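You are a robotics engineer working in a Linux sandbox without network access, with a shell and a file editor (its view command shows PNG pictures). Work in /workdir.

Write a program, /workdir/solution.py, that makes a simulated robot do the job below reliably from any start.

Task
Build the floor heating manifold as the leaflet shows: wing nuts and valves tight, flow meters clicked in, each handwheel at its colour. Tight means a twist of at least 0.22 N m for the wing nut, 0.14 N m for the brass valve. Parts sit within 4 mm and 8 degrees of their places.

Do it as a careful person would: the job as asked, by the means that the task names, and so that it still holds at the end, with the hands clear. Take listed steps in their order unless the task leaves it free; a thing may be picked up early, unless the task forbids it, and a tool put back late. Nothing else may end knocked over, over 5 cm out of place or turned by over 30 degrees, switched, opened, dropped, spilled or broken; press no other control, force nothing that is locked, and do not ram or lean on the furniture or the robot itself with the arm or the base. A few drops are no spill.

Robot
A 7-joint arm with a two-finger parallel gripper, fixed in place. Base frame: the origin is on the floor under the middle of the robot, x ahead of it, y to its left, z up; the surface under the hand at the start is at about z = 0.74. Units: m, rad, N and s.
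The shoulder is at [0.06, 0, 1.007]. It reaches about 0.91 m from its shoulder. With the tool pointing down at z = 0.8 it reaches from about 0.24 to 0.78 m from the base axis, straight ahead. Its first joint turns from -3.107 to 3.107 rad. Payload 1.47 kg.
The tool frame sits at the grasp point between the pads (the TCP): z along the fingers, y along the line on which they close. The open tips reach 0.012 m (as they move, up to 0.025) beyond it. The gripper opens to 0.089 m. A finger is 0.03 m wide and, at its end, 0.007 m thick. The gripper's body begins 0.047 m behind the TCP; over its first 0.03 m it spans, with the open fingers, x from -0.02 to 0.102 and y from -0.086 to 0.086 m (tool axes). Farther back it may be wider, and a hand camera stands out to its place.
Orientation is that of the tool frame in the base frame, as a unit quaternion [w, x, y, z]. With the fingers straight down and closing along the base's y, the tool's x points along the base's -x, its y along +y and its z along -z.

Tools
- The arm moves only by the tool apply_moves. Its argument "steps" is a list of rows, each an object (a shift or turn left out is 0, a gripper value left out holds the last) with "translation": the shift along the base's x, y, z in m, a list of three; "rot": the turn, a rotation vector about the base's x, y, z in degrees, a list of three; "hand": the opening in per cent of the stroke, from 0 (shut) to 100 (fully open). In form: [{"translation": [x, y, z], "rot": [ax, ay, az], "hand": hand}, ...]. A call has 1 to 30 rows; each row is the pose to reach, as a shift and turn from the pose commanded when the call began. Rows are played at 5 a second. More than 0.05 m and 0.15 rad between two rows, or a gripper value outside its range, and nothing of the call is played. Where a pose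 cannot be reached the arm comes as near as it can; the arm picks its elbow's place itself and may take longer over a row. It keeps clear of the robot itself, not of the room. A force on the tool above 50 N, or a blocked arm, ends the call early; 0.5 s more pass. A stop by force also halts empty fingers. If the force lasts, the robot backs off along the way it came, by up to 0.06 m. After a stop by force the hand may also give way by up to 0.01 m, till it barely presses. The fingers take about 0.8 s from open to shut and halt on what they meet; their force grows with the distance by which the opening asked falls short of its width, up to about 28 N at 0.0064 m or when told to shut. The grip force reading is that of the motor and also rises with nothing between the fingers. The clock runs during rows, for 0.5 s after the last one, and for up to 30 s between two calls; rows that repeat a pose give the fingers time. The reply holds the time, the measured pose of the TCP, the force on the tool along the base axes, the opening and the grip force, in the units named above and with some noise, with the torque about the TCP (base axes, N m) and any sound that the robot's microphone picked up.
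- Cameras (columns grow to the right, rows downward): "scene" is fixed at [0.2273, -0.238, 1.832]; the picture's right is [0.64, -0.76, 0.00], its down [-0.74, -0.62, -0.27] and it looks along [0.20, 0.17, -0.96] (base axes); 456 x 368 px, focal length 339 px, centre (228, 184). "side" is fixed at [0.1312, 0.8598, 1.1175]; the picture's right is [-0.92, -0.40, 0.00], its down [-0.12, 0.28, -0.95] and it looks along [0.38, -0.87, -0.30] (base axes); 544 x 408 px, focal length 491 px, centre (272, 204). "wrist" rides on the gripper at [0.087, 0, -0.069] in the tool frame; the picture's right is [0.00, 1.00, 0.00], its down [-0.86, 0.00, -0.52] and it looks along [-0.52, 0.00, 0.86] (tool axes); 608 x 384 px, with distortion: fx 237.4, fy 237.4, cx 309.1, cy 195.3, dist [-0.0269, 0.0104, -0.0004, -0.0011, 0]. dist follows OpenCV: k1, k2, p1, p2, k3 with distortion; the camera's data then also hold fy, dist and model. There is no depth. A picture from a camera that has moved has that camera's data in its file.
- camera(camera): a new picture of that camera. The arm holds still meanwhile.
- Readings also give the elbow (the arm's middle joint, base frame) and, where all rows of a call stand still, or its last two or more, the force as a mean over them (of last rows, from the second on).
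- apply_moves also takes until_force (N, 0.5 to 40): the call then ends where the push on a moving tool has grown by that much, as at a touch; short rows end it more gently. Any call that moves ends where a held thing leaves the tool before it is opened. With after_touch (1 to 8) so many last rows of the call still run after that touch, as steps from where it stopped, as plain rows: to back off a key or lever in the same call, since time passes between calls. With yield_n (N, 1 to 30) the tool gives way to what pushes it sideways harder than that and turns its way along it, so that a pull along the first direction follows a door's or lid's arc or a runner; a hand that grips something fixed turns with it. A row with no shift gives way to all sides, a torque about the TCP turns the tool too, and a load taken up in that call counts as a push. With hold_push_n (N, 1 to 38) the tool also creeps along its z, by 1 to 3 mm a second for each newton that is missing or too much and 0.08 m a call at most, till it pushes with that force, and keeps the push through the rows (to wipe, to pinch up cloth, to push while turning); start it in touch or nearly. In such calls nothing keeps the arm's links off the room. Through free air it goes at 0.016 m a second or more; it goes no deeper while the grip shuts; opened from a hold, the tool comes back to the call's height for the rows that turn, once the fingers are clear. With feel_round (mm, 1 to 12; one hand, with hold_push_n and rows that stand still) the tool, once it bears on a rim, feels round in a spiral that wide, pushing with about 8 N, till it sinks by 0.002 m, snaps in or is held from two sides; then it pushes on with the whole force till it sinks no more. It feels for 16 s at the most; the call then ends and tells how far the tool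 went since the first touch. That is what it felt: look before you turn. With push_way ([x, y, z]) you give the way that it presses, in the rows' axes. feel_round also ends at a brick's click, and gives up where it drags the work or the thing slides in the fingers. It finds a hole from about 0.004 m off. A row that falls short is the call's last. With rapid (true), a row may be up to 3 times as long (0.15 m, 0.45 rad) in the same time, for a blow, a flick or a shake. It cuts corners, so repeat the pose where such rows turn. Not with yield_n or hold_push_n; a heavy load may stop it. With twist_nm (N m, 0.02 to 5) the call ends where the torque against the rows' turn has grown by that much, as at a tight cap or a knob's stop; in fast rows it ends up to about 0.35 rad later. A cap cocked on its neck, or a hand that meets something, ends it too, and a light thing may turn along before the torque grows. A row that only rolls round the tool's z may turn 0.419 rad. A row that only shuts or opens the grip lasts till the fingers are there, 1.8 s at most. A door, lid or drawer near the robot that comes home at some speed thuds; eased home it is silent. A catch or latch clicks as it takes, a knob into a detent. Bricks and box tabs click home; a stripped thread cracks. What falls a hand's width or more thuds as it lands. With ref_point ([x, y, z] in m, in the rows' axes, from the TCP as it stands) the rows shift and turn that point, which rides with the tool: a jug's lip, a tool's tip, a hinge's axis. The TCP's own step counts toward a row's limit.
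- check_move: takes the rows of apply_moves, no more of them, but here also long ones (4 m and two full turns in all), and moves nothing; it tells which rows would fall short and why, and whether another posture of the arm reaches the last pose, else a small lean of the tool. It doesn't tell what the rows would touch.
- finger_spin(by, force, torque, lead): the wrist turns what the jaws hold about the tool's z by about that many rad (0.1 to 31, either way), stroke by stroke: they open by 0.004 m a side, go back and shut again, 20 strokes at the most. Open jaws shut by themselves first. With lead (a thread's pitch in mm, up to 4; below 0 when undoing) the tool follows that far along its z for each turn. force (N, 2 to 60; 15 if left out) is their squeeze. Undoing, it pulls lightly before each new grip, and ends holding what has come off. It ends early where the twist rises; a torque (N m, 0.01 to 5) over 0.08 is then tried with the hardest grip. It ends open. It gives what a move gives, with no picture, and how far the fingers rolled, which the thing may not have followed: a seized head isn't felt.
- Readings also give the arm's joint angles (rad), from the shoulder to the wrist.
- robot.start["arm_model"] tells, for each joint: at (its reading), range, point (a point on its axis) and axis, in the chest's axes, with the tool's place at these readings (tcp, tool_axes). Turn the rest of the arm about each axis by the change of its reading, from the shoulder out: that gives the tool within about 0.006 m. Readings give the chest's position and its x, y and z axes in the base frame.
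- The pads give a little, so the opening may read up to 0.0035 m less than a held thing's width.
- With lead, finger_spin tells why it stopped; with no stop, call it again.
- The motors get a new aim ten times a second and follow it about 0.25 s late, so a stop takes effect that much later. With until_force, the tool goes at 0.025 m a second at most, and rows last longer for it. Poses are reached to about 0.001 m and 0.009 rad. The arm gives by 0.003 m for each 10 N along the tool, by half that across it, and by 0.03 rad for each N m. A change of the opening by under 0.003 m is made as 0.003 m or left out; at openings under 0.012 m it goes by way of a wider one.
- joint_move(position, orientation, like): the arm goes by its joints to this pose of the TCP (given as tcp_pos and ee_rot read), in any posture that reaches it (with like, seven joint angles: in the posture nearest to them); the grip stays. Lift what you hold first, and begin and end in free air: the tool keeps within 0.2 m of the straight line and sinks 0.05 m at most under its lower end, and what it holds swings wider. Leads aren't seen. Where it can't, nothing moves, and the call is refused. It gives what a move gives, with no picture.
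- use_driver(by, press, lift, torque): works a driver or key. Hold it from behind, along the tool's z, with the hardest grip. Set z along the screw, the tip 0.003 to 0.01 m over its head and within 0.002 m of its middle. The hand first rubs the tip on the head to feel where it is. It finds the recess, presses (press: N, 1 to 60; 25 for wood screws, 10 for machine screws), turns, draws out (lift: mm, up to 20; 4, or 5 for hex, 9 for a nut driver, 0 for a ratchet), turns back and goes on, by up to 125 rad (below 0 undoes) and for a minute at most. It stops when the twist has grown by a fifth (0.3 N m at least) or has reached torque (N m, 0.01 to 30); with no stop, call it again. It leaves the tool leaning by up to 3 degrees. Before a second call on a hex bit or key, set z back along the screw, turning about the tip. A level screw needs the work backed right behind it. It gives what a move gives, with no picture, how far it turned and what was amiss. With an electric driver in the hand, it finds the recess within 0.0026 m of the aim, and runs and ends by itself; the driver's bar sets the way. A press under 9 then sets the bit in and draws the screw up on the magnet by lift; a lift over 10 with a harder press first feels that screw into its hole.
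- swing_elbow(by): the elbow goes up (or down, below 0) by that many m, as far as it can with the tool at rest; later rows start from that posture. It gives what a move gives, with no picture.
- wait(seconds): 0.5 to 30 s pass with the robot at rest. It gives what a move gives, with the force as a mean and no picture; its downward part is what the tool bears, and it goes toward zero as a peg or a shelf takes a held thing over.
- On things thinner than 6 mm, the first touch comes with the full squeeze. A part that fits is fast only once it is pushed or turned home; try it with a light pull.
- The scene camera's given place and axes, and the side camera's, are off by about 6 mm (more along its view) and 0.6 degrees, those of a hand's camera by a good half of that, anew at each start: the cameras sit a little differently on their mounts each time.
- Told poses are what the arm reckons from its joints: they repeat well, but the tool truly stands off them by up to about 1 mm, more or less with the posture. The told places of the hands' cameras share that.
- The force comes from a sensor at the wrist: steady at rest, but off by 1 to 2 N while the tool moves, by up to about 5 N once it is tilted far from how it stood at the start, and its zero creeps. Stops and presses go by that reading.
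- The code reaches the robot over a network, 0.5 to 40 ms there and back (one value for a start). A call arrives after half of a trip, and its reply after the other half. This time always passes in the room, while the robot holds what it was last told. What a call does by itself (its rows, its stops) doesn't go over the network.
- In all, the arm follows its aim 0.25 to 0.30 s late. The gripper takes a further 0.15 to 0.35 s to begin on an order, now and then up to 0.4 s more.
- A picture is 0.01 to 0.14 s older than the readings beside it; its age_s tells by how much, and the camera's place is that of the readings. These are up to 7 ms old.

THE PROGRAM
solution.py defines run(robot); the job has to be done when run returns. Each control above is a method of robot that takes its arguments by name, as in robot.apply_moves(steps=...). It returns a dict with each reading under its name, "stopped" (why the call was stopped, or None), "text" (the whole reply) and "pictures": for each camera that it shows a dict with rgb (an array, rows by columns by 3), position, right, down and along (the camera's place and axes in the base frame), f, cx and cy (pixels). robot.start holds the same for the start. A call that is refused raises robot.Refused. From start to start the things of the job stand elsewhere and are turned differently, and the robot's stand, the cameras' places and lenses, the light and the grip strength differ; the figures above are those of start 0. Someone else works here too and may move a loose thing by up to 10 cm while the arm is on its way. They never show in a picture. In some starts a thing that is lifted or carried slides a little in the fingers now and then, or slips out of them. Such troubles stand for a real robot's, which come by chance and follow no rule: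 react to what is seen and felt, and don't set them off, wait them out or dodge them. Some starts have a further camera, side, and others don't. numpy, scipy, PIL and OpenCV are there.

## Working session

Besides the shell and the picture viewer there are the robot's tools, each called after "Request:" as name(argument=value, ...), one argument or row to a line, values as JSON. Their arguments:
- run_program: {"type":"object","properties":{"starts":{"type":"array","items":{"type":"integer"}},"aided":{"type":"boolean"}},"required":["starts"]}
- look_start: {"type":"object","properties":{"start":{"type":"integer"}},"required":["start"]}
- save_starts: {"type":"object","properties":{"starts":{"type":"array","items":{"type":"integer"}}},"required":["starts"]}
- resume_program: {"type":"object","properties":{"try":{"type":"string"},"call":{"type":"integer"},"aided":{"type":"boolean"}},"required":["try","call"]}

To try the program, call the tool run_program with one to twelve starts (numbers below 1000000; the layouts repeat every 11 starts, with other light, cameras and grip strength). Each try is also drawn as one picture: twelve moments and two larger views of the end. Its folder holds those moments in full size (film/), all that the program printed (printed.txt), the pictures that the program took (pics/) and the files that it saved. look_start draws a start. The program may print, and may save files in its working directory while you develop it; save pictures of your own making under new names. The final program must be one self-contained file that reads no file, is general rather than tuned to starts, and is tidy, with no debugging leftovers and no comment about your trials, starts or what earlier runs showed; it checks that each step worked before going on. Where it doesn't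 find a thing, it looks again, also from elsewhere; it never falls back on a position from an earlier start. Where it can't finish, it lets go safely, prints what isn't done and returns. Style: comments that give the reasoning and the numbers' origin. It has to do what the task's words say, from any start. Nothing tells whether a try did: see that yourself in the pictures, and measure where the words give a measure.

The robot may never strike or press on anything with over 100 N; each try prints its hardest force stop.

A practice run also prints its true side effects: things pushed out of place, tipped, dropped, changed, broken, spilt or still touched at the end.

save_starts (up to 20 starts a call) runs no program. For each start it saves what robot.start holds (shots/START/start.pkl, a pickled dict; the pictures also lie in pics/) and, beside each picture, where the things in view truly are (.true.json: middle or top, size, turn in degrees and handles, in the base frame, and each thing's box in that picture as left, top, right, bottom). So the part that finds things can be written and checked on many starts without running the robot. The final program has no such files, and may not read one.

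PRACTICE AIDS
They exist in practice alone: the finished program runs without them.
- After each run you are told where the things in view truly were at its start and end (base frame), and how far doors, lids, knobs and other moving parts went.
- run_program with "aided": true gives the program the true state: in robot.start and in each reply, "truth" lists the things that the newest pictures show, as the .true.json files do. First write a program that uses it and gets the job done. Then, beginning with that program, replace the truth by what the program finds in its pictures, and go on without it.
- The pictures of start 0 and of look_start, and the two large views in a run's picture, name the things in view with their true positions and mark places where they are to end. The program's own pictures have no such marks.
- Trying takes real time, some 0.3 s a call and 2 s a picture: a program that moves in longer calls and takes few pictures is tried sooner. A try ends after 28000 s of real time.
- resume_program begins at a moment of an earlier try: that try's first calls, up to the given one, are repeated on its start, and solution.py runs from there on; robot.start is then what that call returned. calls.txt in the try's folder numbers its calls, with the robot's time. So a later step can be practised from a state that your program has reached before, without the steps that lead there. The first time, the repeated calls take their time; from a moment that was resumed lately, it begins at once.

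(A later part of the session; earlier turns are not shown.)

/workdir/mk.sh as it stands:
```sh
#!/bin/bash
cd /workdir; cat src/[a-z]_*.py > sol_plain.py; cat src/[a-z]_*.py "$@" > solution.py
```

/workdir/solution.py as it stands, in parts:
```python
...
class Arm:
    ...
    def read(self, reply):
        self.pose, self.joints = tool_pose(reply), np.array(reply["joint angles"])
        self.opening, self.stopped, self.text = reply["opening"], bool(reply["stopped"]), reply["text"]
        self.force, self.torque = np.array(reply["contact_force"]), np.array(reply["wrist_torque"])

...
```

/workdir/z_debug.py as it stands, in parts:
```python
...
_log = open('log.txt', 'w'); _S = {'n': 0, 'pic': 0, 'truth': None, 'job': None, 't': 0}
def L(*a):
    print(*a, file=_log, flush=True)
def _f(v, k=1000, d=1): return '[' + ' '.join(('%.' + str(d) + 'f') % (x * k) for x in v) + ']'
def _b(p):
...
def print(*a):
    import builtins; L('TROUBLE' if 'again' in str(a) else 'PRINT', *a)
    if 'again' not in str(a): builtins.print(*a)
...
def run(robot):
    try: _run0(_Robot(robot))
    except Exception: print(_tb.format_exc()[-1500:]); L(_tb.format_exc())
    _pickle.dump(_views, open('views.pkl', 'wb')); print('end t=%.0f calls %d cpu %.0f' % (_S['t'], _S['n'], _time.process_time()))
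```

```bash
cd /workdir && cat src/e_find.py src/b_view.py; cat rv.py
```

```text
# ---------------------------------------------------------------- finding things

def lying(angle, roll=0):
    return turn(X * angle * DEG) @ turn(Z * roll * DEG)


# The ways in which each kind can rest on a flat top, and after how many degrees its look from above repeats.
RESTS = {
    "meter": [(lying(99), 360), (np.eye(3), 0)],
    "valve": [(lying(90), 360), (np.eye(3), 60)],
    "nut": [(lying(90), 360), (np.eye(3), 180)],
    "wheel": [(np.eye(3), 0), (lying(90), 180)],
    "strap": [(np.eye(3), 180)],
    "bar": [(np.eye(3), 360)],
    "rack": [(np.eye(3), 180)],
}
RACK_HOLES = np.array([(x, y, 9) for x in (-81, -27, 27, 81) for y in (-30, 30)]) * MM


def family(kind):
    return kind.split()[-1]


def sunk(thing, others):
    """How deep the thing reaches into one of the others."""
    near = [o for o in others if norm(o.middle - thing.middle) < o.shape.radius + thing.shape.radius]
    return -min([0] + [o.shape.distance((o.pose.inv() @ thing.pose)(thing.shape.skin)).min() for o in near])


class Search:
    """Looks for things in a set of views, within a rectangle of the board's frame."""

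    def __init__(self, views, board, things, low=(-0.65, -0.36), high=(0.7, 0.42)):
        self.views, self.board, self.things, self.low, self.high = views, board, things, np.array(low), np.array(high)

    def plan(self, material, height, cell):
        """How much the level at this height looks like the material, from above; unseen places count as 0."""
        x, y = np.meshgrid(*(np.arange(a, b, cell) for a, b in zip(self.low, self.high)))
        points = self.board(np.stack([x, y, np.full_like(x, height)], -1))
        total, weight = 0, 0.3
        for view in self.views:
            looks = view.sample(view.looks[material], points)
            seen = view.sample(np.ones_like(view.looks[0]), points) > 0.99
            seen[seen] = view.shows(points[seen])
            telling = seen & (looks > 0.2)
            seen[telling] = view.shows(points[telling], self.things)
            total, weight = total + looks * seen, weight + seen
        return (total / weight).astype(np.float32)

    def guesses(self, kind, rest, period, count):
        """Poses at which the upper faces of the resting shape correlate best with the plans."""
        shape = SHAPES[kind]
        points, normals, materials = shape.faces
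        lift = Z * -(shape.corners @ rest[2]).min() - rest @ shape.middle * [1, 1, 0]
        top = (normals @ rest[2] > 0.3) & ~shape.hides(rest[2] * 5, points)
        points, areas, materials = points[top] @ rest.T + lift, normals[top] @ rest[2], materials[top]
        cell = max(2.5 * MM, shape.spacing)
        half = int(shape.radius / cell) + 9
        plans = {m: self.plan(m, points[materials == m, 2].mean(), cell) for m in set(materials)}
        angles = np.arange(0, period or 1, max(4, min(20, 0.4 / shape.radius))) * DEG
        response = []
        for angle in angles:
            at = np.round(points @ turn(Z * angle)[:2].T / cell).astype(int) + half
            total = 0
            for m, plan in plans.items():
                kernel = np.zeros((2 * half + 1,) * 2, np.float32)
                np.add.at(kernel, tuple(at[materials == m].T[::-1]), areas[materials == m])
                kernel = cv2.GaussianBlur(kernel, (0, 0), 0.8) - cv2.GaussianBlur(kernel, (0, 0), 4)
                total = total + cv2.filter2D(plan, -1, kernel / areas[materials == m].sum() ** 0.5)
            response.append(total)
        response, poses = np.array(response), []
        for _ in range(count):
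            k, row, column = np.unravel_index(response.argmax(), response.shape)
            place = Pose(turn(Z * angles[k]), np.r_[self.low + cell * np.array([column, row]), 0])
            poses.append(self.board @ place @ Pose(rest, lift))
            # The same spot stays open for a clearly different turn: ends are easily mixed up from above.
            alike = np.abs(wrap(angles - angles[k], (period or 360) * DEG)) < 70 * DEG
            response[alike, max(row - 7, 0):row + 8, max(column - 7, 0):column + 8] = -np.inf
        return poses

    def find(self, kind, count=1, least=0.42):
        """The best matches of this kind, up to count of them, that stand clear of the known things."""
        trials = []
        for rest, period in RESTS[family(kind)]:
            for pose in self.guesses(kind, rest, period, 3 + 3 * count if period == 360 else 2 + count):
                thing = Thing(kind, pose)
                thing.pose = pose.shifted(Z * self.support(thing.middle))
                trials.append((thing, on_table(4 * MM, min(0.25, 8 * MM / thing.shape.radius))))
        for rack in [t for t in self.things if t.kind == "rack" and kind in ("meter", "valve")]:
            trials += [(Thing(kind, rack.pose @ Pose(turn(Z * np.pi / 2), hole)), on_table(0.7 * MM, 0.3))
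                       for hole in RACK_HOLES]
        for thing, freedom in trials:
            solid = [t for t in self.things if t.kind != "rack" or not self.in_rack(thing)]
            thing.score = fit(thing, self.best_views(thing), solid, freedom)[0]
        found = []
        for thing in sorted((t for t, _ in trials if t.score > 0.6 * least), key=lambda t: -t.score):
            if all(norm(thing.middle - t.middle) > 15 * MM for t in found):
                thing.score = self.settle(thing)
                if thing.score > least and sunk(thing, [t for t in self.things + found if t.kind != "rack"]) < 5 * MM:
                    found.append(thing)
        return sorted(found, key=lambda t: -t.score)[:count]

    def leaflet(self):
        """The leaflet, by its lower edge: paper just behind the edge, table before it and beyond its ends."""
        cell = 5 * MM
        plan, trials = self.plan(PAPER, 0, cell), []
        kernel = np.zeros((121, 121), np.float32)
        kernel[54:66, 10:111], kernel[60:66, 18:103] = -1, 1
        for angle in range(-40, 41, 2):
            turned = cv2.warpAffine(kernel, cv2.getRotationMatrix2D((60, 60), -angle, 1), (121, 121))
            response = cv2.filter2D(plan, -1, turned / (kernel > 0).sum(), borderType=cv2.BORDER_CONSTANT)
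            response[:int(-self.low[1] / cell)] = -1  # it stands behind the board
            trials.append((response.max(), angle, cv2.minMaxLoc(response)[3]))
        score, angle, at = max(trials)
        thing = Thing("leaflet", self.board @ Pose(turn(Z * angle * DEG), np.r_[self.low + cell * np.array(at), 0]), False)
        thing.score = score
        return [thing] if score > 0.25 else []

    def best_views(self, thing, count=3):
        views = [v for v in self.views if v.shows(thing.middle[None])[0]]
        return sorted(views, key=lambda v: norm(v.camera.p - thing.middle))[:count]

    def support(self, point):
        """The height of the wooden top under this point, 0 on the bare table."""
        for thing in self.things:
            if thing.kind in ("board", "rack") and thing.shape.distance(thing.pose.inv()(point)[None] * [1, 1, 0])[0] <= 0:
                return thing.shape.hulls[0].max_bound[2]
        return 0.0

    def in_rack(self, thing):
        return any(t.kind == "rack" and norm(t.pose(RACK_HOLES) - thing.pose.p, axis=1).min() < 4 * MM
                   for t in self.things)

    def settle(self, thing):
        """Refines the pose; a part may also lean on something, if that fits clearly better."""
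        views, others = self.best_views(thing), [t for t in self.things if t is not thing]
        angle = min(0.1, 2.5 * MM / thing.shape.radius)
        score = fit(thing, views, others, on_table(1.5 * MM, angle))[0]
        if len(views) < 2 or thing.kind == "rack" or self.in_rack(thing):
            return score
        leaning = Thing(thing.kind, thing.pose)
        for size in 2, 1.5, 0.7:
            better = fit(leaning, views, others, size * np.diag([angle] * 3 + [1.5 * MM] * 3), 6, 90)[0]
        if better < score + 0.09:
            return score
        thing.pose = leaning.pose
        return better - 0.05


# ---------------------------------------------------------------- pictures

class View:
    """A picture with its camera. The mount is the hand camera's true place within its told one."""

    def __init__(self, picture, mount, tool=None, opening=0.0):
        self.rgb = np.asarray(picture["rgb"], np.float32)
        self.told = Pose(np.array([picture["right"], picture["down"], picture["along"]]).T, picture["position"])
        self.camera = self.told @ mount
        self.f = np.array([picture["f"], picture.get("fy", picture["f"])])
        self.centre = np.array([picture["cx"], picture["cy"]])
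        self.dist = np.array(picture.get("dist", np.zeros(5)), float)
        self.tool, self.opening = tool, opening

    def project(self, points):
        """Pixels of base-frame points; what lies behind or far beside the camera lands outside the picture."""
        c = (points - self.camera.p) @ self.camera.R
        n = np.clip(c[..., :2] / np.maximum(c[..., 2:], 1e-4), -2.5, 2.5)
        x, y = n[..., 0], n[..., 1]
        r2 = x * x + y * y
        k1, k2, p1, p2, k3 = self.dist
        radial = 1 + r2 * (k1 + r2 * (k2 + r2 * k3))
        bent = np.stack([x * radial + 2 * p1 * x * y + p2 * (r2 + 2 * x * x),
                         y * radial + 2 * p2 * x * y + p1 * (r2 + 2 * y * y)], -1)
        return np.where(r2[..., None] < 3.2, bent, n) * self.f + self.centre

    def on_level(self, pixels, z):
        """Where the rays of these pixels meet the level z."""
        K = np.array([[self.f[0], 0, self.centre[0]], [0, self.f[1], self.centre[1]], [0, 0, 1]])
        n = cv2.undistortPoints(np.asarray(pixels, float).reshape(-1, 1, 2), K, self.dist)[:, 0]
        rays = np.c_[n, np.ones(len(n))] @ self.camera.R.T
        return self.camera.p + rays * ((z - self.camera.p[2]) / np.minimum(rays[:, 2], -1e-3))[:, None]

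    def shows(self, points, things=()):
        """Which points are in the picture and hidden neither by the fingers nor by one of the things."""
        pixels, eye = self.project(points), self.camera.p
        seen = ((pixels > 2) & (pixels < np.array(self.rgb.shape[1::-1]) - 3)).all(1)
        screens = [(thing.shape, thing.pose) for thing in things]
        if self.tool is not None:
            screens.append((hand_shape(round(self.opening / MM), False), self.tool))
        rays = (points - eye) / ((points - eye) ** 2).sum(1)[:, None] ** 0.5
        for shape, pose in screens:
            to_middle = pose(shape.middle) - eye
            near = seen & (to_middle @ to_middle - (rays @ to_middle) ** 2 < shape.radius ** 2)
            if near.any():
                inverse = pose.inv()
                seen[near] = ~shape.hides(inverse(eye), inverse(points[near]))
        return seen

    def sample(self, image, points, outside=0.0):
        """The image's values at base-frame points, given as a two-dimensional array of points."""
        return cv2.remap(image, self.project(points).astype(np.float32), None, cv2.INTER_LINEAR, borderValue=outside)


def log_colour(rgb):
    """Red over green, blue over green and brightness, as logarithms: a colour cast or exposure only shifts them."""
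    r, g, b = np.moveaxis(np.log(rgb + 8), -1, 0)
    return np.stack([r - g, b - g, (r + g + b) / 3], -1)


# ---------------------------------------------------------------- the board

# The board's frame: origin on the table under the middle between the studs, x to the right, y to the back.
# Lengths of things are in mm, as measured in the hand camera's pictures.
BOARD_TOP = 12
STATIONS = (-75, -25, 25, 75)
BAR_ROW = 52
STUDS, STUD_TOP = (-125, 125), 82
LABELS = [(0, BAR_ROW, 50, 12.7), (0, -BAR_ROW, 50, 12.7)] + [(x, -96, 20, 3.8) for x in STATIONS]


def spot_board(view, table):
    """The board's rough pose from its red and blue label (100 x 25 mm, side by side), or None."""
    step, corner = 2 * MM, np.array([-0.2, -0.9, table + BOARD_TOP * MM])
    rows, columns = np.mgrid[:900, :600]
    colour = log_colour(view.sample(view.rgb, corner + step * np.stack([columns, rows, 0 * rows], -1)))
    red, blue = colour[..., 0], colour[..., 1]
    found = []
    for mask in (red > 0.35) & (red + blue > 0.4), blue - red > 0.45:
        mask = cv2.morphologyEx(mask.astype(np.uint8), cv2.MORPH_CLOSE, np.ones((7, 7), np.uint8))
        boxes = [cv2.minAreaRect(c) for c in cv2.findContours(mask, cv2.RETR_EXTERNAL, cv2.CHAIN_APPROX_NONE)[0]]
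        found.append([(corner + step * np.r_[middle, 0], angle * DEG + (size[0] < size[1]) * np.pi / 2)
                      for middle, size, angle in boxes if 40 < max(size) < 58 and 6 < min(size) < 18])
    for supply, a in found[0]:
        for flow_back, b in found[1]:
            yaw = heading(supply - flow_back) - np.pi / 2
            if (abs(norm(supply - flow_back) - 2 * BAR_ROW * MM) < 12 * MM
                    and max(abs(wrap(a - yaw, np.pi)), abs(wrap(b - yaw, np.pi))) < 12 * DEG):
                return Pose(turn(Z * yaw), (supply + flow_back) / 2 - Z * BOARD_TOP * MM)
    return None


def find_edges(view, points, tangents, reach):
    """For points on straight edges: the sharpest change of colour within reach (pixels) across each edge.

    Returns which were found, their pixels and the edges' normals in the picture."""
    pixels = view.project(points)
    normals = (view.project(points + tangents * MM) - pixels)[:, ::-1] * [1, -1]
    normals /= norm(normals, axis=1)[:, None] + 1e-9
    offsets = np.arange(-reach - 1, reach + 1.01, 0.25)
    line = pixels[:, None] + offsets[:, None] * normals[:, None]
    smooth = cv2.GaussianBlur(view.rgb, (0, 0), 0.6)
    profile = np.stack([map_coordinates(smooth[..., k], [line[..., 1], line[..., 0]], cval=0) for k in range(3)], -1)
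    change = norm(profile[:, 8:] - profile[:, :-8], axis=2)
    peak = np.clip(change.argmax(1), 1, change.shape[1] - 2)
    before, at, after = (change[np.arange(len(peak)), peak + k] for k in (-1, 0, 1))
    offset = offsets[4 + peak] + 0.125 * (before - after) / (before - 2 * at + after - 1e-9)
    # A dark stretch is a finger or the picture's border.
    found = (at >= np.maximum(before, after)) & (at > 20) & (profile.max(2).min(1) > 70)
    return found, pixels + offset[:, None] * normals, normals


def calibrate(views, board):
    """Fits the board's pose and the hand camera's mount to the labels' edges in views from several sides.

    The told mount is off by several mm, more than the ports and studs allow."""
    points, tangents = [], []
    for x, y, half_x, half_y in LABELS:
        for side in -1, 1:
            for t in np.linspace(-0.85, 0.85, 12):
                points.append((x + t * half_x, y + side * half_y, BOARD_TOP))
                tangents.append(X)
            for t in np.linspace(-0.6, 0.6, 6 if half_y > 10 else 3):
                points.append((x + side * half_x, y + t * half_y, BOARD_TOP))
                tangents.append(Y)
    points, tangents = np.array(points) * MM, np.array(tangents)

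    def unpack(v):
        mount = Pose(turn(v[7:]), v[4:7])
        for view in views:
            view.camera = view.told @ mount
        return board.shifted(v[:3]).turned(Z * v[3]), mount

    def misses(v, edges):
        seen = unpack(v)[0](points)
        across = [((view.project(seen) - pixels) * normals).sum(1)[found]
                  for view, (found, pixels, normals) in zip(views, edges)]
        return np.concatenate(across + [v[4:7] / 0.01, v[7:] / 0.02])

    # The first search starts from each view's own sighting, as the letters would draw a wide search astray.
    v, poses = np.zeros(10), [spot_board(view, board.p[2]) or board for view in views]
    for reach in 3, 3, 2, 2:
        edges = [find_edges(view, pose(points), tangents @ pose.R.T, reach) for view, pose in zip(views, poses)]
        v = least_squares(misses, v, args=(edges,), loss="soft_l1", f_scale=0.3, x_scale=MM).x
        poses = [unpack(v)[0]] * len(views)
    left = np.abs(misses(v, edges))
    if len(left) < 0.4 * len(points) * len(views) or np.median(left) > 0.6:
        raise Trouble("the board's labels do not fit the pictures")
    return unpack(v)
from sol_plain import *
import pickle,glob,sys
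from dbg import stack,draw,crop
def load(run):
    run=glob.glob(f'runs/{run}*')[0]; V=pickle.load(open(run+'/views.pkl','rb')); P=sorted(glob.glob(run+'/pics/*_wrist.png'),key=lambda p:int(p.split('/')[-1].split('_')[0]))
    P=P[-len(V):]
    for d,p in zip(V,P): d['file']=p
    return {d['pic']:d for d in V}
def view(d,read=True):
    v=View.__new__(View); v.rgb=cv2.imread(d['file'])[...,::-1].astype('f4'); v.camera=Pose(*d['camera']); v.tool=Pose(*d['tool']); v.opening=d['opening']; v.f=d['f']; v.centre=d['centre']; v.dist=d['dist']
    T=[];h=None
    for k,R,p,l,held in d['things']:
        t=Thing(k,Pose(R,p),l); T.append(t)
        if held: h=t; t.pose=v.tool@Pose(*d['grasp'][:2]).inv()
    if read and d['colour'] is not None: read_picture(v,d['colour'])
    return v,T,h
if __name__=='__main__':
    D=load(sys.argv[1]); ims=[]; zoom=sys.argv[2]=='z'
    for n in sys.argv[3:]:
        v,T,h=view(D[int(n)],False)
        im=draw(v,[t for t in T if t.kind not in('leaflet',)],3 if zoom else 1 if len(sys.argv)>7 else 2)
        if zoom: im=im[450:1050,612:1212]
        im=np.ascontiguousarray(im); cv2.putText(im,n+' '+D[int(n)]['who'],(5,20),0,0.7,(0,0,255),2); ims.append(im)
    c=3 if zoom or len(ims)>4 else 2
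    stack([ims[i:i+c] for i in range(0,len(ims),c)])
```

```bash
cd /workdir && python3 - <<'E'
s=open('z_debug.py').read()
s=s.replace("    print(*a, file=_log, flush=True)\n","    _log.write(' '.join(map(str, a)) + '\\n'); _log.flush()\n")
s=s.replace("print(_tb.format_exc()[-1500:])","print(_tb.format_exc()[-500:])")
open('z_debug.py','w').write(s)
E
./mk.sh z_debug.py && python3 -c "
import solution as s
s.L('x'); s.print('a')
" && cat log.txt && rm log.txt; ls runs | tail -5
```

```text
a
x
PRINT a
015_start1
015_start2
015_start3
015_start4
015_start6
```

Request:
run_program(
  starts=[0,1,7],
  aided=true,
)

```text
start 0: the program ran to its end; ended at 377 s after 238 calls; force stops 0; side effects: none; picture: runs/016_start0/film.png
truly, at the start (base frame, m): blue return bar middle [0.506, 0.29, 0.762], turned 3.0 degrees; red supply bar middle [0.475, 0.394, 0.762], turned -7.0 degrees; clamp strap middle [0.284, 0.1, 0.747], turned -15.0 degrees; clamp strap middle [0.265, -0.299, 0.747], turned -165.0 degrees; yellow handwheel middle [0.432, -0.374, 0.751], turned -159.0 degrees; green handwheel middle [0.344, -0.171, 0.751], turned -70.0 degrees; orange handwheel middle [0.364, -0.453, 0.751], turned -133.0 degrees; purple handwheel middle [0.418, -0.239, 0.751], turned 17.0 degrees; wing nut middle [0.331, -0.078, 0.748], turned -165.0 degrees; wing nut middle [0.347, -0.299, 0.748], turned -7.0 degrees; brass valve middle [0.462, -0.194, 0.751], turned 147.0 degrees; flow meter middle [0.641, -0.147, 0.752], turned -41.0 degrees; brass valve middle [0.5, -0.257, 0.768], turned -90.0 degrees; flow meter middle [0.56, -0.257, 0.777], turned -90.0 degrees; brass valve middle [0.5, -0.311, 0.768], turned -90.0 degrees; flow meter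 middle [0.74, -0.225, 0.752], turned -7.0 degrees
truly, at the end (base frame, m): blue return bar middle [0.419, 0.048, 0.794], turned -90.0 degrees; red supply bar middle [0.523, 0.049, 0.794], turned -90.0 degrees; clamp strap middle [0.475, -0.085, 0.807], turned -90.0 degrees; clamp strap middle [0.476, 0.166, 0.807], turned -90.0 degrees; yellow handwheel middle [0.432, -0.374, 0.751], turned -159.0 degrees; green handwheel middle [0.344, -0.171, 0.751], turned -70.0 degrees; orange handwheel middle [0.364, -0.453, 0.751], turned -133.0 degrees; purple handwheel middle [0.418, -0.239, 0.751], turned 17.0 degrees; wing nut middle [0.474, 0.34, 0.751], turned 55.0 degrees; wing nut middle [0.475, 0.165, 0.825], turned 113.0 degrees; brass valve middle [0.462, -0.194, 0.751], turned 147.0 degrees; flow meter middle [0.641, -0.147, 0.752], turned -41.0 degrees; brass valve middle [0.5, -0.257, 0.768], turned -90.0 degrees; flow meter middle [0.56, -0.257, 0.777], turned -90.0 degrees; brass valve middle [0.5, -0.311, 0.768], turned -90.0 degrees; flow meter middle [0.74, -0.225, 0.752], turned -7.0 degrees
46, in step
    self.read(self.robot.apply_moves(steps=rows, **guards))
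              ~~~~~~~~~~~~~~~~~~~~~~^^^^^^^^^^^^^^^^^^^^^^
  File "solution.py", line 1434, in call
    try: r = getattr(s.r, name)(**kw)
             ~~~~~~~~~~~~~~~~~~^^^^^^
           ~~~~~~~~~~~~^^
Refused: row 1 steps farther than a row can; nothing moved

end t=377 calls 236 cpu 31

start 1: the program ran to its end; ended at 344 s after 195 calls; force stops 0; side effects: none; picture: runs/016_start1/film.png
truly, at the start (base frame, m): blue return bar middle [0.17, 0.593, 0.762], turned 51.0 degrees; red supply bar middle [0.031, 0.766, 0.762], turned -143.0 degrees; clamp strap middle [0.125, 0.365, 0.747], turned 82.0 degrees; clamp strap middle [0.287, 0.224, 0.747], turned 27.0 degrees; yellow handwheel middle [0.447, 0.09, 0.751], turned 125.0 degrees; green handwheel middle [0.374, 0.234, 0.751], turned -154.0 degrees; orange handwheel middle [0.556, 0.116, 0.751], turned 76.0 degrees; purple handwheel middle [0.409, 0.147, 0.751], turned -20.0 degrees; wing nut middle [0.357, 0.098, 0.748], turned -109.0 degrees; wing nut middle [0.398, 0.056, 0.748], turned 141.0 degrees; brass valve middle [0.42, 0.275, 0.751], turned 103.0 degrees; flow meter middle [0.499, 0.472, 0.752], turned 4.0 degrees; brass valve middle [0.532, 0.245, 0.768], turned -45.0 degrees; flow meter middle [0.663, 0.317, 0.752], turned -12.0 degrees; brass valve middle [0.571, 0.207, 0.768], turned -45.0 degrees; flow meter middle [0.613, 0.25, 0.777], turned -45.0 degrees
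truly, at the end (base frame, m): blue return bar middle [0.261, 0.401, 0.794], turned -45.0 degrees; red supply bar middle [0.335, 0.474, 0.794], turned -45.0 degrees; clamp strap middle [0.125, 0.365, 0.747], turned 82.0 degrees; clamp strap middle [0.219, 0.524, 0.807], turned -45.0 degrees; yellow handwheel middle [0.447, 0.09, 0.751], turned 125.0 degrees; green handwheel middle [0.374, 0.234, 0.751], turned -154.0 degrees; orange handwheel middle [0.556, 0.116, 0.751], turned 76.0 degrees; purple handwheel middle [0.409, 0.147, 0.751], turned -20.0 degrees; wing nut middle [0.357, 0.098, 0.748], turned -109.0 degrees; wing nut middle [0.398, 0.056, 0.748], turned 141.0 degrees; brass valve middle [0.42, 0.275, 0.751], turned 103.0 degrees; flow meter middle [0.499, 0.472, 0.752], turned 4.0 degrees; brass valve middle [0.532, 0.245, 0.768], turned -45.0 degrees; flow meter middle [0.663, 0.317, 0.752], turned -12.0 degrees; brass valve middle [0.571, 0.207, 0.768], turned -45.0 degrees; flow meter middle [0.613, 0.25, 0.777], turned -45.0 degrees
a strap could not be built in
end t=344 calls 195 cpu 87

start 7: the program ran to its end; ended at 362 s after 234 calls; force stops 0; side effects: none; picture: runs/016_start7/film.png
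truly, at the start (base frame, m): blue return bar middle [0.135, 0.572, 0.762], turned 45.0 degrees; red supply bar middle [0.056, 0.636, 0.762], turned -133.0 degrees; clamp strap middle [0.114, 0.342, 0.747], turned -144.0 degrees; clamp strap middle [0.328, 0.218, 0.747], turned -129.0 degrees; yellow handwheel middle [0.511, 0.065, 0.751], turned -164.0 degrees; green handwheel middle [0.441, 0.219, 0.751], turned -6.0 degrees; orange handwheel middle [0.564, -0.038, 0.751], turned -5.0 degrees; purple handwheel middle [0.425, 0.145, 0.751], turned 88.0 degrees; wing nut middle [0.413, 0.061, 0.748], turned -145.0 degrees; wing nut middle [0.517, 0.001, 0.748], turned -130.0 degrees; brass valve middle [0.474, 0.265, 0.752], turned -45.0 degrees; flow meter middle [0.614, 0.36, 0.752], turned -122.0 degrees; brass valve middle [0.568, 0.21, 0.768], turned -45.0 degrees; flow meter middle [0.7, 0.356, 0.752], turned -127.0 degrees; brass valve middle [0.606, 0.172, 0.768], turned -45.0 degrees; flow meter middle [0.693, 0.272, 0.752], turned -63.0 degrees
truly, at the end (base frame, m): blue return bar middle [0.298, 0.365, 0.794], turned -45.0 degrees; red supply bar middle [0.37, 0.438, 0.794], turned -45.0 degrees; clamp strap middle [0.162, 0.377, 0.747], turned 35.0 degrees; clamp strap middle [0.255, 0.488, 0.807], turned -45.0 degrees; yellow handwheel middle [0.511, 0.065, 0.751], turned -164.0 degrees; green handwheel middle [0.441, 0.219, 0.751], turned -6.0 degrees; orange handwheel middle [0.564, -0.038, 0.751], turned -5.0 degrees; purple handwheel middle [0.425, 0.145, 0.751], turned 88.0 degrees; wing nut middle [0.413, 0.061, 0.748], turned -145.0 degrees; wing nut middle [0.517, 0.001, 0.748], turned -130.0 degrees; brass valve middle [0.474, 0.265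, 0.752], turned -45.0 degrees; flow meter middle [0.614, 0.36, 0.752], turned -122.0 degrees; brass valve middle [0.568, 0.21, 0.768], turned -45.0 degrees; flow meter middle [0.7, 0.356, 0.752], turned -127.0 degrees; brass valve middle [0.606, 0.172, 0.768], turned -45.0 degrees; flow meter middle [0.693, 0.272, 0.752], turned -63.0 degrees
a strap could not be built in
end t=362 calls 234 cpu 62
```

```bash
cd /workdir && python3 ls.py 016 | cut -c1-900; python3 ls.py 016_start0 150 238 | cut -c1-160
```

```text
016_start0 b1/1 b1/1 s1/1 s1/1 n2/1
016_start1 b1/1 b1/1 s1/1 <#83 TROUBLE strap: none is in reach; looking again> <#91 TROUBLE strap: none is in reach; looking again> <#99 TROUBLE strap: none is in reach; looking again> <#107 TROUBLE strap: none is in reach; looking again> <#115 TROUBLE strap: none is in reach; looking again> <#123 TROUBLE strap: none is in reach; looking again> <#131 TROUBLE strap: none is in reach; looking again> <#139 TROUBLE strap: none is in reach; looking again> <#147 TROUBLE strap: none is in reach; looking again> <#155 TROUBLE strap: none is in reach; looking again> <#163 TROUBLE strap: none is in reach; looking again> <#171 TROUBLE strap: none is in reach; looking again> <#179 TROUBLE strap: none is in reach; looking again> <#187 TROUBLE strap: none is in reach; looking again> <#195 install TROUBLE a strap could not be built in>
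016_start7 b1/1 b1/1 <#77 TROUBLE strap: the hand was stopped on its way; looking again> s3/1 <#122 TROUBLE strap: none is in reach; looking again> <#130 TROUBLE strap: none is in reach; looking again> <#138 TROUBLE strap: none is in reach; looking again> <#146 TROUBLE strap: none is in reach; looking again> <#154 TROUBLE strap: none is in reach; looking again> <#162 TROUBLE strap: none is in reach; looking again> <#170 TROUBLE strap: none is in reach; looking again> <#178 TROUBLE strap: none is in reach; looking again> <#186 TROUBLE strap: none is in reach; looking again> <#194 TROUBLE strap: none is in reach; looking again> <#202 TROUBLE strap: none is in reach; looking again> <#210 TROUBLE strap: none is in reach; looking again> <#218 TROUBLE strap: none is in reach; looking again> <#226 TROUBLE strap: none is in reach; looking again> <#234 install TROUBLE a strap could not be built i
#150 t228 tighten  [-124.6 1.3 107.9] q7 -0.54 F [-0.4 0.3 0.0] Tz 0.00 o 51.9
#151 t230 fingers<tighten  [-125.5 0.4 107.9] q7 -0.54 F [-2.2 1.9 0.4] Tz 0.03 o 14.7
#152 t232 tighten {twist_nm: 0.22} [-124.2 -0.5 107.3] q7 2.59 F [-3.6 -0.6 0.9] Tz 0.03 o 14.7
#153 t234 fingers<tighten  [-124.9 1.0 107.5] q7 2.58 F [-0.4 0.2 0.0] Tz 0.00 o 51.9
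#154 t236 tighten  [-124.6 0.6 107.5] q7 -0.53 F [-0.5 -0.1 0.1] Tz 0.01 o 51.9
#155 t238 fingers<tighten  [-125.0 0.2 107.3] q7 -0.53 F [-2.6 1.2 0.2] Tz 0.02 o 14.7
#156 t240 tighten {twist_nm: 0.22} [-124.7 -0.1 106.9] q7 2.59 F [-4.7 1.1 0.9] Tz 0.03 o 14.7
#157 t242 fingers<tighten  [-124.7 -0.1 106.9] q7 2.60 F [-0.5 0.3 0.0] Tz 0.00 o 51.9
#158 t245 tighten  [-124.8 1.0 107.0] q7 -0.52 F [-0.4 -0.1 0.2] Tz 0.00 o 51.9
#159 t246 fingers<tighten  [-125.2 0.0 107.1] q7 -0.52 F [-2.5 1.3 0.6] Tz 0.01 o 14.7
#160 t249 tighten {twist_nm: 0.22} [-124.5 -0.1 106.2] q7 2.59 F [-3.7 -0.5 0.9] Tz 0.04 o 14.7
#161 t250 fingers<tighten  [-124.7 0.8 106.3] q7 2.59 F [-0.3 -0.1 0.1] Tz 0.00 o 51.9
#162 t253 tighten  [-124.8 1.0 106.4] q7 -0.53 F [-0.4 0.0 0.1] Tz 0.01 o 51.9
#163 t255 fingers<tighten  [-125.4 0.3 106.5] q7 -0.53 F [-2.4 1.3 0.5] Tz 0.00 o 14.7
#164 t257 tighten {twist_nm: 0.22} [-124.2 -0.5 105.7] q7 2.60 F [-4.2 -0.4 0.5] Tz 0.05 o 14.7
#165 t259 fingers<tighten  [-124.2 -0.5 105.7] q7 2.60 F [-0.4 -0.2 -0.3] Tz 0.01 o 51.9
#166 t261 tighten  [-124.8 1.0 106.0] q7 -0.52 F [-0.1 -0.2 0.1] Tz 0.01 o 51.9
#167 t263 fingers<tighten  [-125.0 0.2 105.8] q7 -0.52 F [-2.6 1.2 0.5] Tz 0.01 o 14.7
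#168 t266 tighten {twist_nm: 0.22} [-124.3 -0.2 105.2] q7 2.60 F [-5.0 0.9 1.1] Tz 0.04 o 14.7
#169 t268 fingers<tighten  [-124.3 -0.2 105.2] q7 2.60 F [-0.5 -0.1 0.0] Tz 0.01 o 51.9
#170 t270 tighten  [-124.9 1.2 105.1] q7 -0.52 F [-0.2 0.0 -0.2] Tz 0.01 o 51.9
#171 t272 fingers<tighten  [-125.1 0.2 105.1] q7 -0.52 F [-1.5 2.3 0.0] Tz 0.02 o 14.7
#172 t274 tighten {twist_nm: 0.22} [-124.4 -0.1 104.4] q7 2.59 F [-4.7 1.2 1.4] Tz 0.05 o 14.7
#173 t276 fingers<tighten  [-124.4 -0.2 104.4] q7 2.60 F [-0.4 0.0 0.0] Tz 0.01 o 51.9
#174 t279 tighten  [-124.5 0.8 104.5] q7 -0.52 F [-0.8 -0.1 0.2] Tz 0.00 o 51.9
#175 t280 fingers<tighten  [-125.0 0.1 104.8] q7 -0.52 F [-2.9 1.2 0.2] Tz 0.02 o 14.7
#176 t283 tighten {twist_nm: 0.22} [-124.7 -0.3 104.0] q7 2.60 F [-4.4 0.8 1.0] Tz 0.05 o 14.7
#177 t285 fingers<tighten  [-124.7 -0.3 104.0] q7 2.61 F [-0.2 0.0 0.0] Tz 0.01 o 51.9
#178 t287 tighten  [-124.2 1.0 104.3] q7 -0.53 F [-0.5 -0.1 -0.1] Tz 0.01 o 51.9
#179 t289 fingers<tighten  [-124.8 -0.1 104.2] q7 -0.53 F [-2.8 1.3 0.4] Tz 0.02 o 14.7
#180 t292 tighten {twist_nm: 0.22} [-124.6 0.0 103.5] q7 2.59 F [-4.2 0.2 1.0] Tz 0.05 o 14.7
#181 t293 fingers<tighten  [-124.5 1.2 103.4] q7 2.59 F [-0.8 -0.2 0.1] Tz 0.02 o 51.9
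#182 t296 tighten  [-124.1 0.9 102.8] q7 -0.52 F [-0.7 0.0 -0.3] Tz 0.02 o 51.9
#183 t298 fingers<tighten  [-124.9 0.0 102.8] q7 -0.53 F [-2.5 1.9 0.2] Tz 0.02 o 14.7
#184 t300 tighten {twist_nm: 0.22} [-124.6 -0.3 102.6] q7 2.60 F [-4.7 0.6 0.8] Tz 0.02 o 14.7
#185 t302 fingers<tighten  [-124.6 -0.3 102.6] q7 2.60 F [-0.8 -0.3 0.0] Tz 0.01 o 51.9
#186 t305 tighten  [-124.8 0.9 102.3] q7 -0.52 F [-0.6 -0.1 0.1] Tz 0.01 o 51.9
#187 t306 fingers<tighten  [-125.2 0.2 102.5] q7 -0.52 F [-2.8 1.2 0.3] Tz 0.01 o 14.7
#188 t308 tighten {twist_nm: 0.22} [-123.8 0.6 102.1] q7 1.51 F [0.0 -1.4 -0.2] Tz -0.16 o 15.6 STOP stopped in row 7: the torque grew by the amount asked; the 
#189 t309 tighten  [-124.2 0.3 102.1] q7 1.58 F [0.6 -2.3 0.2] Tz 0.04 o 15.6
#190 t310 tighten  [-124.6 0.0 102.0] q7 1.65 F [-1.1 0.1 0.0] Tz 0.02 o 15.3
#191 t311 tighten  [-124.4 0.1 102.0] q7 1.72 F [-0.5 -0.5 0.2] Tz -0.04 o 14.7
#192 t312 tighten  [-124.6 0.1 102.0] q7 1.78 F [-0.1 -0.8 -0.1] Tz 0.26 o 15.3
#193 t313 tighten  [-124.6 0.1 102.0] q7 1.84 F [-0.3 -0.3 0.0] Tz 0.35 o 15.3
#194 t314 tighten  [-124.6 0.1 102.0] q7 1.91 F [-0.7 0.0 0.0] Tz 0.58 o 15.3
#195 t316 fingers<release  [-124.5 0.0 102.0] q7 1.93 F [-0.4 -0.3 -0.2] Tz 0.01 o 27.9
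#196 t318 reach<release  [-124.3 0.0 152.2] q7 1.92 F [-0.4 -0.5 -0.1] Tz 0.01 o 27.9
#197 pic 35 fasten
install DONE nut [-124.1 0.1 84.5] tilt 0 t=318 (1.3s)
best nut [118.2 -144.7 8.0] tilt 90 cost 24.4 w 21.0 open 35.0 builds False -> [-300.0 0.0 8.0] (0.7s)
#198 t320 fingers<pick  [-124.3 -0.1 152.0] q7 1.92 F [-0.6 -0.5 -0.2] Tz 0.01 o 35.1
#201 pic 36 confirm
confirm nut [116.7 -144.2 8.0] tilt 90 True score 1.02 seen 1.00 (0.1s)
best nut [116.7 -144.2 8.0] tilt 90 cost 24.4 w 21.0 open 35.0 builds False -> [-300.0 0.0 8.0] (0.8s)
#202 t324 reach<pick  [117.4 -143.7 57.8] q7 2.59 F [-0.5 -0.2 -0.1] Tz 0.02 o 35.1
#203 t326 reach<pick {force: 6} [116.1 -144.4 28.8] q7 2.59 F [-0.6 -0.1 0.0] Tz 0.02 o 35.1
#204 t327 reach<pick {force: 6} [116.9 -143.7 27.6] q7 2.62 F [-0.7 -0.2 -0.1] Tz 0.01 o 35.1
#205 t329 fingers<pick  [116.9 -143.7 27.5] q7 2.62 F [-0.6 -0.3 0.0] Tz 0.01 o 20.7
#206 pic 37 pick
truth in tool [0.2 -0.7 0.6] tilt 90 believed 90
#207 t331 pick  [117.0 -144.2 52.9] q7 2.61 F [-0.5 -0.1 -0.4] Tz 0.01 o 20.7
#211 pic 38 put_down
truth in tool [2.2 1.6 0.3] tilt 90 believed 90
#212 t341 put_down {force: 3} [-291.6 6.3 27.5] q7 -0.02 F [-0.4 -0.1 0.0] Tz 0.02 o 20.7 STOP
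#213 t342 fingers<release<put_down  [-291.6 6.2 27.5] q7 -0.01 F [-0.4 -0.2 -0.2] Tz 0.01 o 34.8
#214 t344 reach<release<put_down  [-291.0 5.8 77.3] q7 -0.01 F [-0.4 -0.2 -0.5] Tz 0.02 o 35.1
best nut [-291.8 6.6 8.0] tilt 90 cost 13.1 w 42.0 open 56.0 builds False -> [-300.0 0.0 2.5] (0.1s)
#215 t346 fingers<pick  [-291.1 5.9 77.3] q7 -0.01 F [-0.4 -0.3 -0.4] Tz 0.02 o 56.1
#219 pic 39 confirm
confirm nut [-290.6 5.6 8.0] tilt 90 True score 0.87 seen 1.00 (0.1s)
best nut [-290.6 5.6 8.0] tilt 90 cost 13.1 w 42.0 open 56.0 builds False -> [-300.0 0.0 2.5] (0.1s)
#220 t352 reach<pick  [-279.2 13.9 53.1] q7 1.57 F [-0.5 -0.3 0.0] Tz 0.01 o 56.1
#221 t354 reach<pick {force: 6} [-279.1 14.0 24.1] q7 1.56 F [-0.3 -0.3 0.2] Tz 0.01 o 56.1
#222 t355 fingers<pick  [-279.1 14.0 24.3] q7 1.56 F [-0.4 -0.4 0.6] Tz 0.01 o 41.1
#223 pic 40 pick
truth in tool [0.7 -0.9 0.6] tilt 90 believed 90
#224 t357 pick  [-279.6 14.3 48.7] q7 1.56 F [-0.6 -0.3 0.0] Tz 0.01 o 41.1
#228 pic 41 put_down
truth in tool [-0.0 -1.0 1.4] tilt 18 believed 18
#229 t366 put_down {force: 3} [-306.1 -4.6 30.6] q7 2.54 F [-0.8 -0.4 0.1] Tz 0.14 o 41.1 STOP
#230 t367 fingers<release<put_down  [-306.1 -4.6 30.6] q7 2.54 F [-0.7 -0.4 -0.1] Tz 0.14 o 55.5
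#231 t369 reach<release<put_down  [-339.3 -32.3 49.0] q7 2.51 F [-0.4 -0.3 -0.2] Tz 0.10 o 55.5
best nut [-299.9 0.3 10.5] tilt 0 cost 0.1 w 16.0 open 30.0 builds True -> [125.0 0.0 74.0] (0.0s)
#232 t370 fingers<pick  [-339.3 -32.2 49.1] q7 2.51 F [-0.3 -0.4 -0.3] Tz 0.09 o 29.7
#236 pic 42 confirm
confirm nut [-299.1 -0.9 10.5] tilt 0 True score 0.70 seen 1.00 (0.1s)
best nut [-299.1 -0.9 10.5] tilt 0 cost 0.2 w 16.0 open 30.0 builds True -> [125.0 0.0 74.0] (0.0s)
REFUSED apply_moves row 1 steps farther than a row can; nothing moved
PRINT 46, in step
self.read(self.robot.apply_moves(steps=rows, **guards))
~~~~~~~~~~~~~~~~~~~~~~^^^^^^^^^^^^^^^^^^^^^^
File "solution.py", line 1434, in call
try: r = getattr(s.r, name)(**kw)
~~~~~~~~~~~~~~~~~~^^^^^^
~~~~~~~~~~~~^^
Refused: row 1 steps farther than a row can; nothing moved

Traceback (most recent call last):
File "solution.py", line 1487, in run
try: _run0(_Robot(robot))
~~~~~^^^^^^^^^^^^^^^
File "solution.py", line 1411, in run
job.build()
~~~~~~~~~^^
File "solution.py", line 1212, in build
self.install(kind, bench.board @ Pose(p=X * x * MM))
~~~~~~~~~~~~^^^^^^^^^^^^^^^^^^^^^^^^^^^^^^^^^^^^^^^^
File "solution.py", line 1456, in wrapped
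try: r = f(self, *a, **k)
~^^^^^^^^^^^^^^^
File "solution.py", line 1231, in install
plan = self.pick(plan, seat)
File "solution.py", line 1277, in pick
arm.reach(tool.back(30 * MM), 1.2 * MM)
~~~~~~~~~^^^^^^^^^^^^^^^^^^^^^^^^^^^^^^
File "solution.py", line 757, in reach
if self.step(shift, spin, **options):
~~~~~~~~~^^^^^^^^^^^^^^^^^^^^^^^^
File "solution.py", line 746, in step
self.read(self.robot.apply_moves(steps=rows, **guards))
~~~~~~~~~~~~~~~~~~~~~~^^^^^^^^^^^^^^^^^^^^^^
File "solution.py", line 1434, in call
try: r = getattr(s.r, name)(**kw)
~~~~~~~~~~~~~~~~~~^^^^^^
~~~~~~~~~~~~^^
Refused: row 1 steps farther than a row can; nothing moved

PRINT end t=377 calls 236 cpu 31
```

```bash
cd /workdir && python3 ls.py 016_start1 '^(update|best|take)' | head -12 | cut -c1-700;  python3 ls.py 016_start7 '^(update|best|take|conf)' | head -20 | cut -c1-300; cat plan.py; cat t12.py
```

```text
== runs/016_start1
24 update missing {}; rack [320.6 55.4 8.0] tilt 0 1.07; red bar [-429.6 38.9 22.5] tilt 0 0.68; blue bar [-208.7 14.3 22.5] tilt 0 0.82; strap [135.5 -163.8 7.0] tilt 0 1.1
24 take_stock board [307.0 434.8 740.6] -44.98 mount [-4.2 0.0 5.7] colours (yellow, green, orange, purple) (24.4s)
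24 best red bar [-429.6 38.9 22.5] tilt 0 cost 0.6 w 34.0 open 48.0 builds True -> [0.0 52.0 51.0] (0.2s)
28 best red bar [-429.1 39.1 22.5] tilt 0 cost 0.6 w 34.0 open 48.0 builds True -> [0.0 52.0 51.0] (0.2s)
44 best blue bar [-208.7 14.3 22.5] tilt 0 cost 0.2 w 34.0 open 48.0 builds True -> [-0.0 -52.0 51.0] (0.1s)
49 best blue bar [-208.1 15.1 22.5] tilt 0 cost 0.3 w 34.0 open 48.0 builds True -> [-0.0 -52.0 51.0] (0.1s)
63 best strap [135.5 -163.8 7.0] tilt 0 cost 0.2 w 22.0 open 36.0 builds True -> [-125.0 0.0 68.0] (0.0s)
68 best strap [135.2 -163.3 7.0] tilt 0 cost 0.2 w 22.0 open 36.0 builds True -> [-125.0 0.0 68.0] (0.0s)
83 best None (1.3s)
91 update missing {}; rack [319.5 54.9 8.0] tilt 0 1.07; yellow wheel [342.8 -145.1 11.0] tilt 0 1.02; green wheel [187.6 -94.6 11.0] tilt 0 0.99; orange wheel [400.9 -50.3
91 best None (1.2s)
== runs/016_start7
24 update missing {}; rack [320.8 55.1 8.0] tilt 0 1.08; red bar [-371.4 -34.4 22.5] tilt 0 0.70; blue bar [-268.3 -23.8 22.5] tilt 0 0.81; strap [-121.9 -201.4 7.0] tilt 0
24 take_stock board [343.0 398.5 737.8] -44.88 mount [3.5 -1.8 -2.7] colours (yellow, green, orange, purple) (24.3s)
24 best red bar [-371.4 -34.4 22.5] tilt 0 cost 0.1 w 34.0 open 48.0 builds True -> [-0.0 52.0 51.0] (0.0s)
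28 confirm red bar [-371.2 -34.5 22.5] tilt 0 True score 0.89 seen 0.79 (0.1s)
28 best red bar [-371.2 -34.5 22.5] tilt 0 cost 0.1 w 34.0 open 48.0 builds True -> [-0.0 52.0 51.0] (0.0s)
44 best blue bar [-268.3 -23.8 22.5] tilt 0 cost 0.1 w 34.0 open 48.0 builds True -> [0.0 -52.0 51.0] (0.0s)
49 confirm blue bar [-268.3 -24.0 22.5] tilt 0 True score 0.89 seen 0.81 (0.1s)
49 best blue bar [-268.3 -24.0 22.5] tilt 0 cost 0.1 w 34.0 open 48.0 builds True -> [0.0 -52.0 51.0] (0.0s)
65 best strap [-121.9 -201.4 7.0] tilt 0 cost 0.1 w 22.0 open 36.0 builds True -> [-125.0 0.0 68.0] (0.0s)
70 confirm strap [-121.0 -201.4 7.0] tilt 0 True score 1.21 seen 1.00 (0.1s)
70 best strap [-121.0 -201.4 7.0] tilt 0 cost 0.1 w 22.0 open 36.0 builds True -> [-125.0 0.0 68.0] (0.0s)
85 update missing {}; rack [320.8 55.1 8.0] tilt 0 1.08; strap [116.9 -138.0 7.0] tilt 0 0.93; yellow wheel [355.9 -117.8 11.0] tilt 0 1.06; green wheel [196.6 -57.5 11.0] t
85 best strap [116.9 -138.0 7.0] tilt 0 cost 12.4 w 22.0 open 28.0 builds False -> [-325.0 -50.0 9.0] (1.9s)
89 confirm strap [117.0 -138.4 7.0] tilt 0 True score 1.23 seen 1.00 (0.1s)
89 best strap [117.0 -138.4 7.0] tilt 0 cost 12.4 w 22.0 open 28.0 builds False -> [-325.0 -50.0 9.0] (1.3s)
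103 best strap [-325.7 -50.5 7.0] tilt 0 cost 0.2 w 22.0 open 36.0 builds True -> [-125.0 0.0 68.0] (0.0s)
108 confirm strap [-323.1 -50.2 7.0] tilt 0 True score 1.22 seen 1.00 (0.1s)
108 best strap [-323.1 -50.2 7.0] tilt 0 cost 0.2 w 22.0 open 36.0 builds True -> [-125.0 0.0 68.0] (0.0s)
122 best None (1.3s)
from sol_plain import *
import pickle
COL={TABLE:(60,60,60),WOOD:(140,190,220),STEEL:(170,170,170),GLASS:(220,200,200),PAPER:(250,250,250),BRASS:(30,150,200),RED:(0,0,220),BLUE:(220,60,0),YELLOW:(0,230,230),GREEN:(0,170,0),ORANGE:(0,120,255),PURPLE:(200,0,150)}
def planimg(things,board,sc=0.62,xr=(-0.52,0.56),yr=(-0.36,0.27),extra=[]):
    W,H=int((xr[1]-xr[0])*1000*sc),int((yr[1]-yr[0])*1000*sc); im=np.full((H,W,3),(70,90,110),'u1'); bi=board.inv()
    def px(p):
        q=bi(p); return np.stack([(q[...,0]-xr[0])*1000*sc,(yr[1]-q[...,1])*1000*sc],-1)
    pcs=[(t.pose(h.points),m) for t in things for h,m in zip(t.shape.hulls,t.shape.materials)]+extra
    for P,m in sorted(pcs,key=lambda x:x[0][:,2].max()):
        h=cv2.convexHull((px(P)*16).astype('i4')); cv2.fillConvexPoly(im,h,COL[m],cv2.LINE_AA,4); cv2.polylines(im,[h],True,(0,0,0),1,cv2.LINE_AA,4)
    c=px(np.array([0.06,0,0.74]))
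    for r in 0.2,0.4,0.6,0.7: cv2.circle(im,tuple(c.astype(int)),int(r*1000*sc),(0,255,255),1,cv2.LINE_AA)
    return im
def layout(s):
    T=[Thing(k,Pose(R,p),k not in('board','rack')) for k,R,p in pickle.load(open(f'v/things{s}.pkl','rb'))]
    return T,T[0].pose
if __name__=='__main__':
    from dbg import stack
    ims=[]
    for s in range(11):
        T,b=layout(s); im=planimg(T,b); cv2.putText(im,str(s),(5,20),0,0.7,(255,255,255),2); ims.append(im)
    stack([ims[i:i+3] for i in range(0,11,3)])
from plan import *
import time,sys
from dbg import stack
class FakeArm: pass
def bench_for(s):
    st=pickle.load(open(f'shots/{s}/start.pkl','rb')); a=FakeArm(); a.kinematics=Kinematics(st); b=Bench(a)
    T,board=layout(s); b.board=board; b.table=board.p[2]; b.things=T+[Thing('leaflet',board@Pose(p=(0,0.22,0)),False)]
    if s==7: b.things=[t for t in b.things if not(t.kind=='strap' and board.inv()(t.middle)[1]>0.1)]
    b.table_top=Delaunay([t.middle[:2] for t in b.things if t.kind!='leaflet']); return b
def seats(board):
    P=lambda *p: board@Pose(p=np.array(p)*MM)
    return [('red bar',P(0,52,51)),('blue bar',P(0,-52,51))]+[('strap',P(x,0,68)) for x in STUDS]+[('nut',P(x,0,74)) for x in STUDS]+[('meter',P(x,52,70.5)) for x in STATIONS]+[('valve',P(x,-52,70)) for x in STATIONS]+[(c+' wheel',P(x,-52,96)) for c,x in zip(WHEEL_COLOURS,STATIONS)]
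def simulate(b,verbose=True):
    pl=Planner(b); out=[]; t0=time.time(); fails=0
    for kind,seat in seats(b.board):
        o=kind[:5]+':'
        for k in range(5):
            ts=[t for t in b.things if t.kind==kind and t.loose]; p=pl.best(ts,seat)
            if not p:
                sh=pl.shove(ts)
                if not sh: o+=' FAIL'; fails+=1; break
                o+=' shove(%d,h%.0f)'%(heading(b.board.R.T@sh[2])/DEG,1000*(sh[1](hand(0).corners)[:,2].min()-b.table)); sh[0].pose=sh[0].pose.shifted(sh[2]*0.9); continue
            p.thing.pose=p.goal; o+=' %.1f'%p.cost
            if p.builds: p.thing.loose=False; break
            if p.thing.upright: p.thing.pose=Pose(turn(Z*heading(p.goal.R[:,0])),np.r_[p.goal.p[:2],b.table+(0 if family(kind) not in('bar','strap') else p.goal.p[2]-b.table)])
        out.append(o)
    return '%.0fs '%(time.time()-t0)+'; '.join(out)
def one(s): print(s,simulate(bench_for(s)),flush=True)
if __name__=='__main__':
    from multiprocessing import Pool
    with Pool(2) as p: p.map(one,[int(a) for a in sys.argv[1:]] or range(11),1)
```

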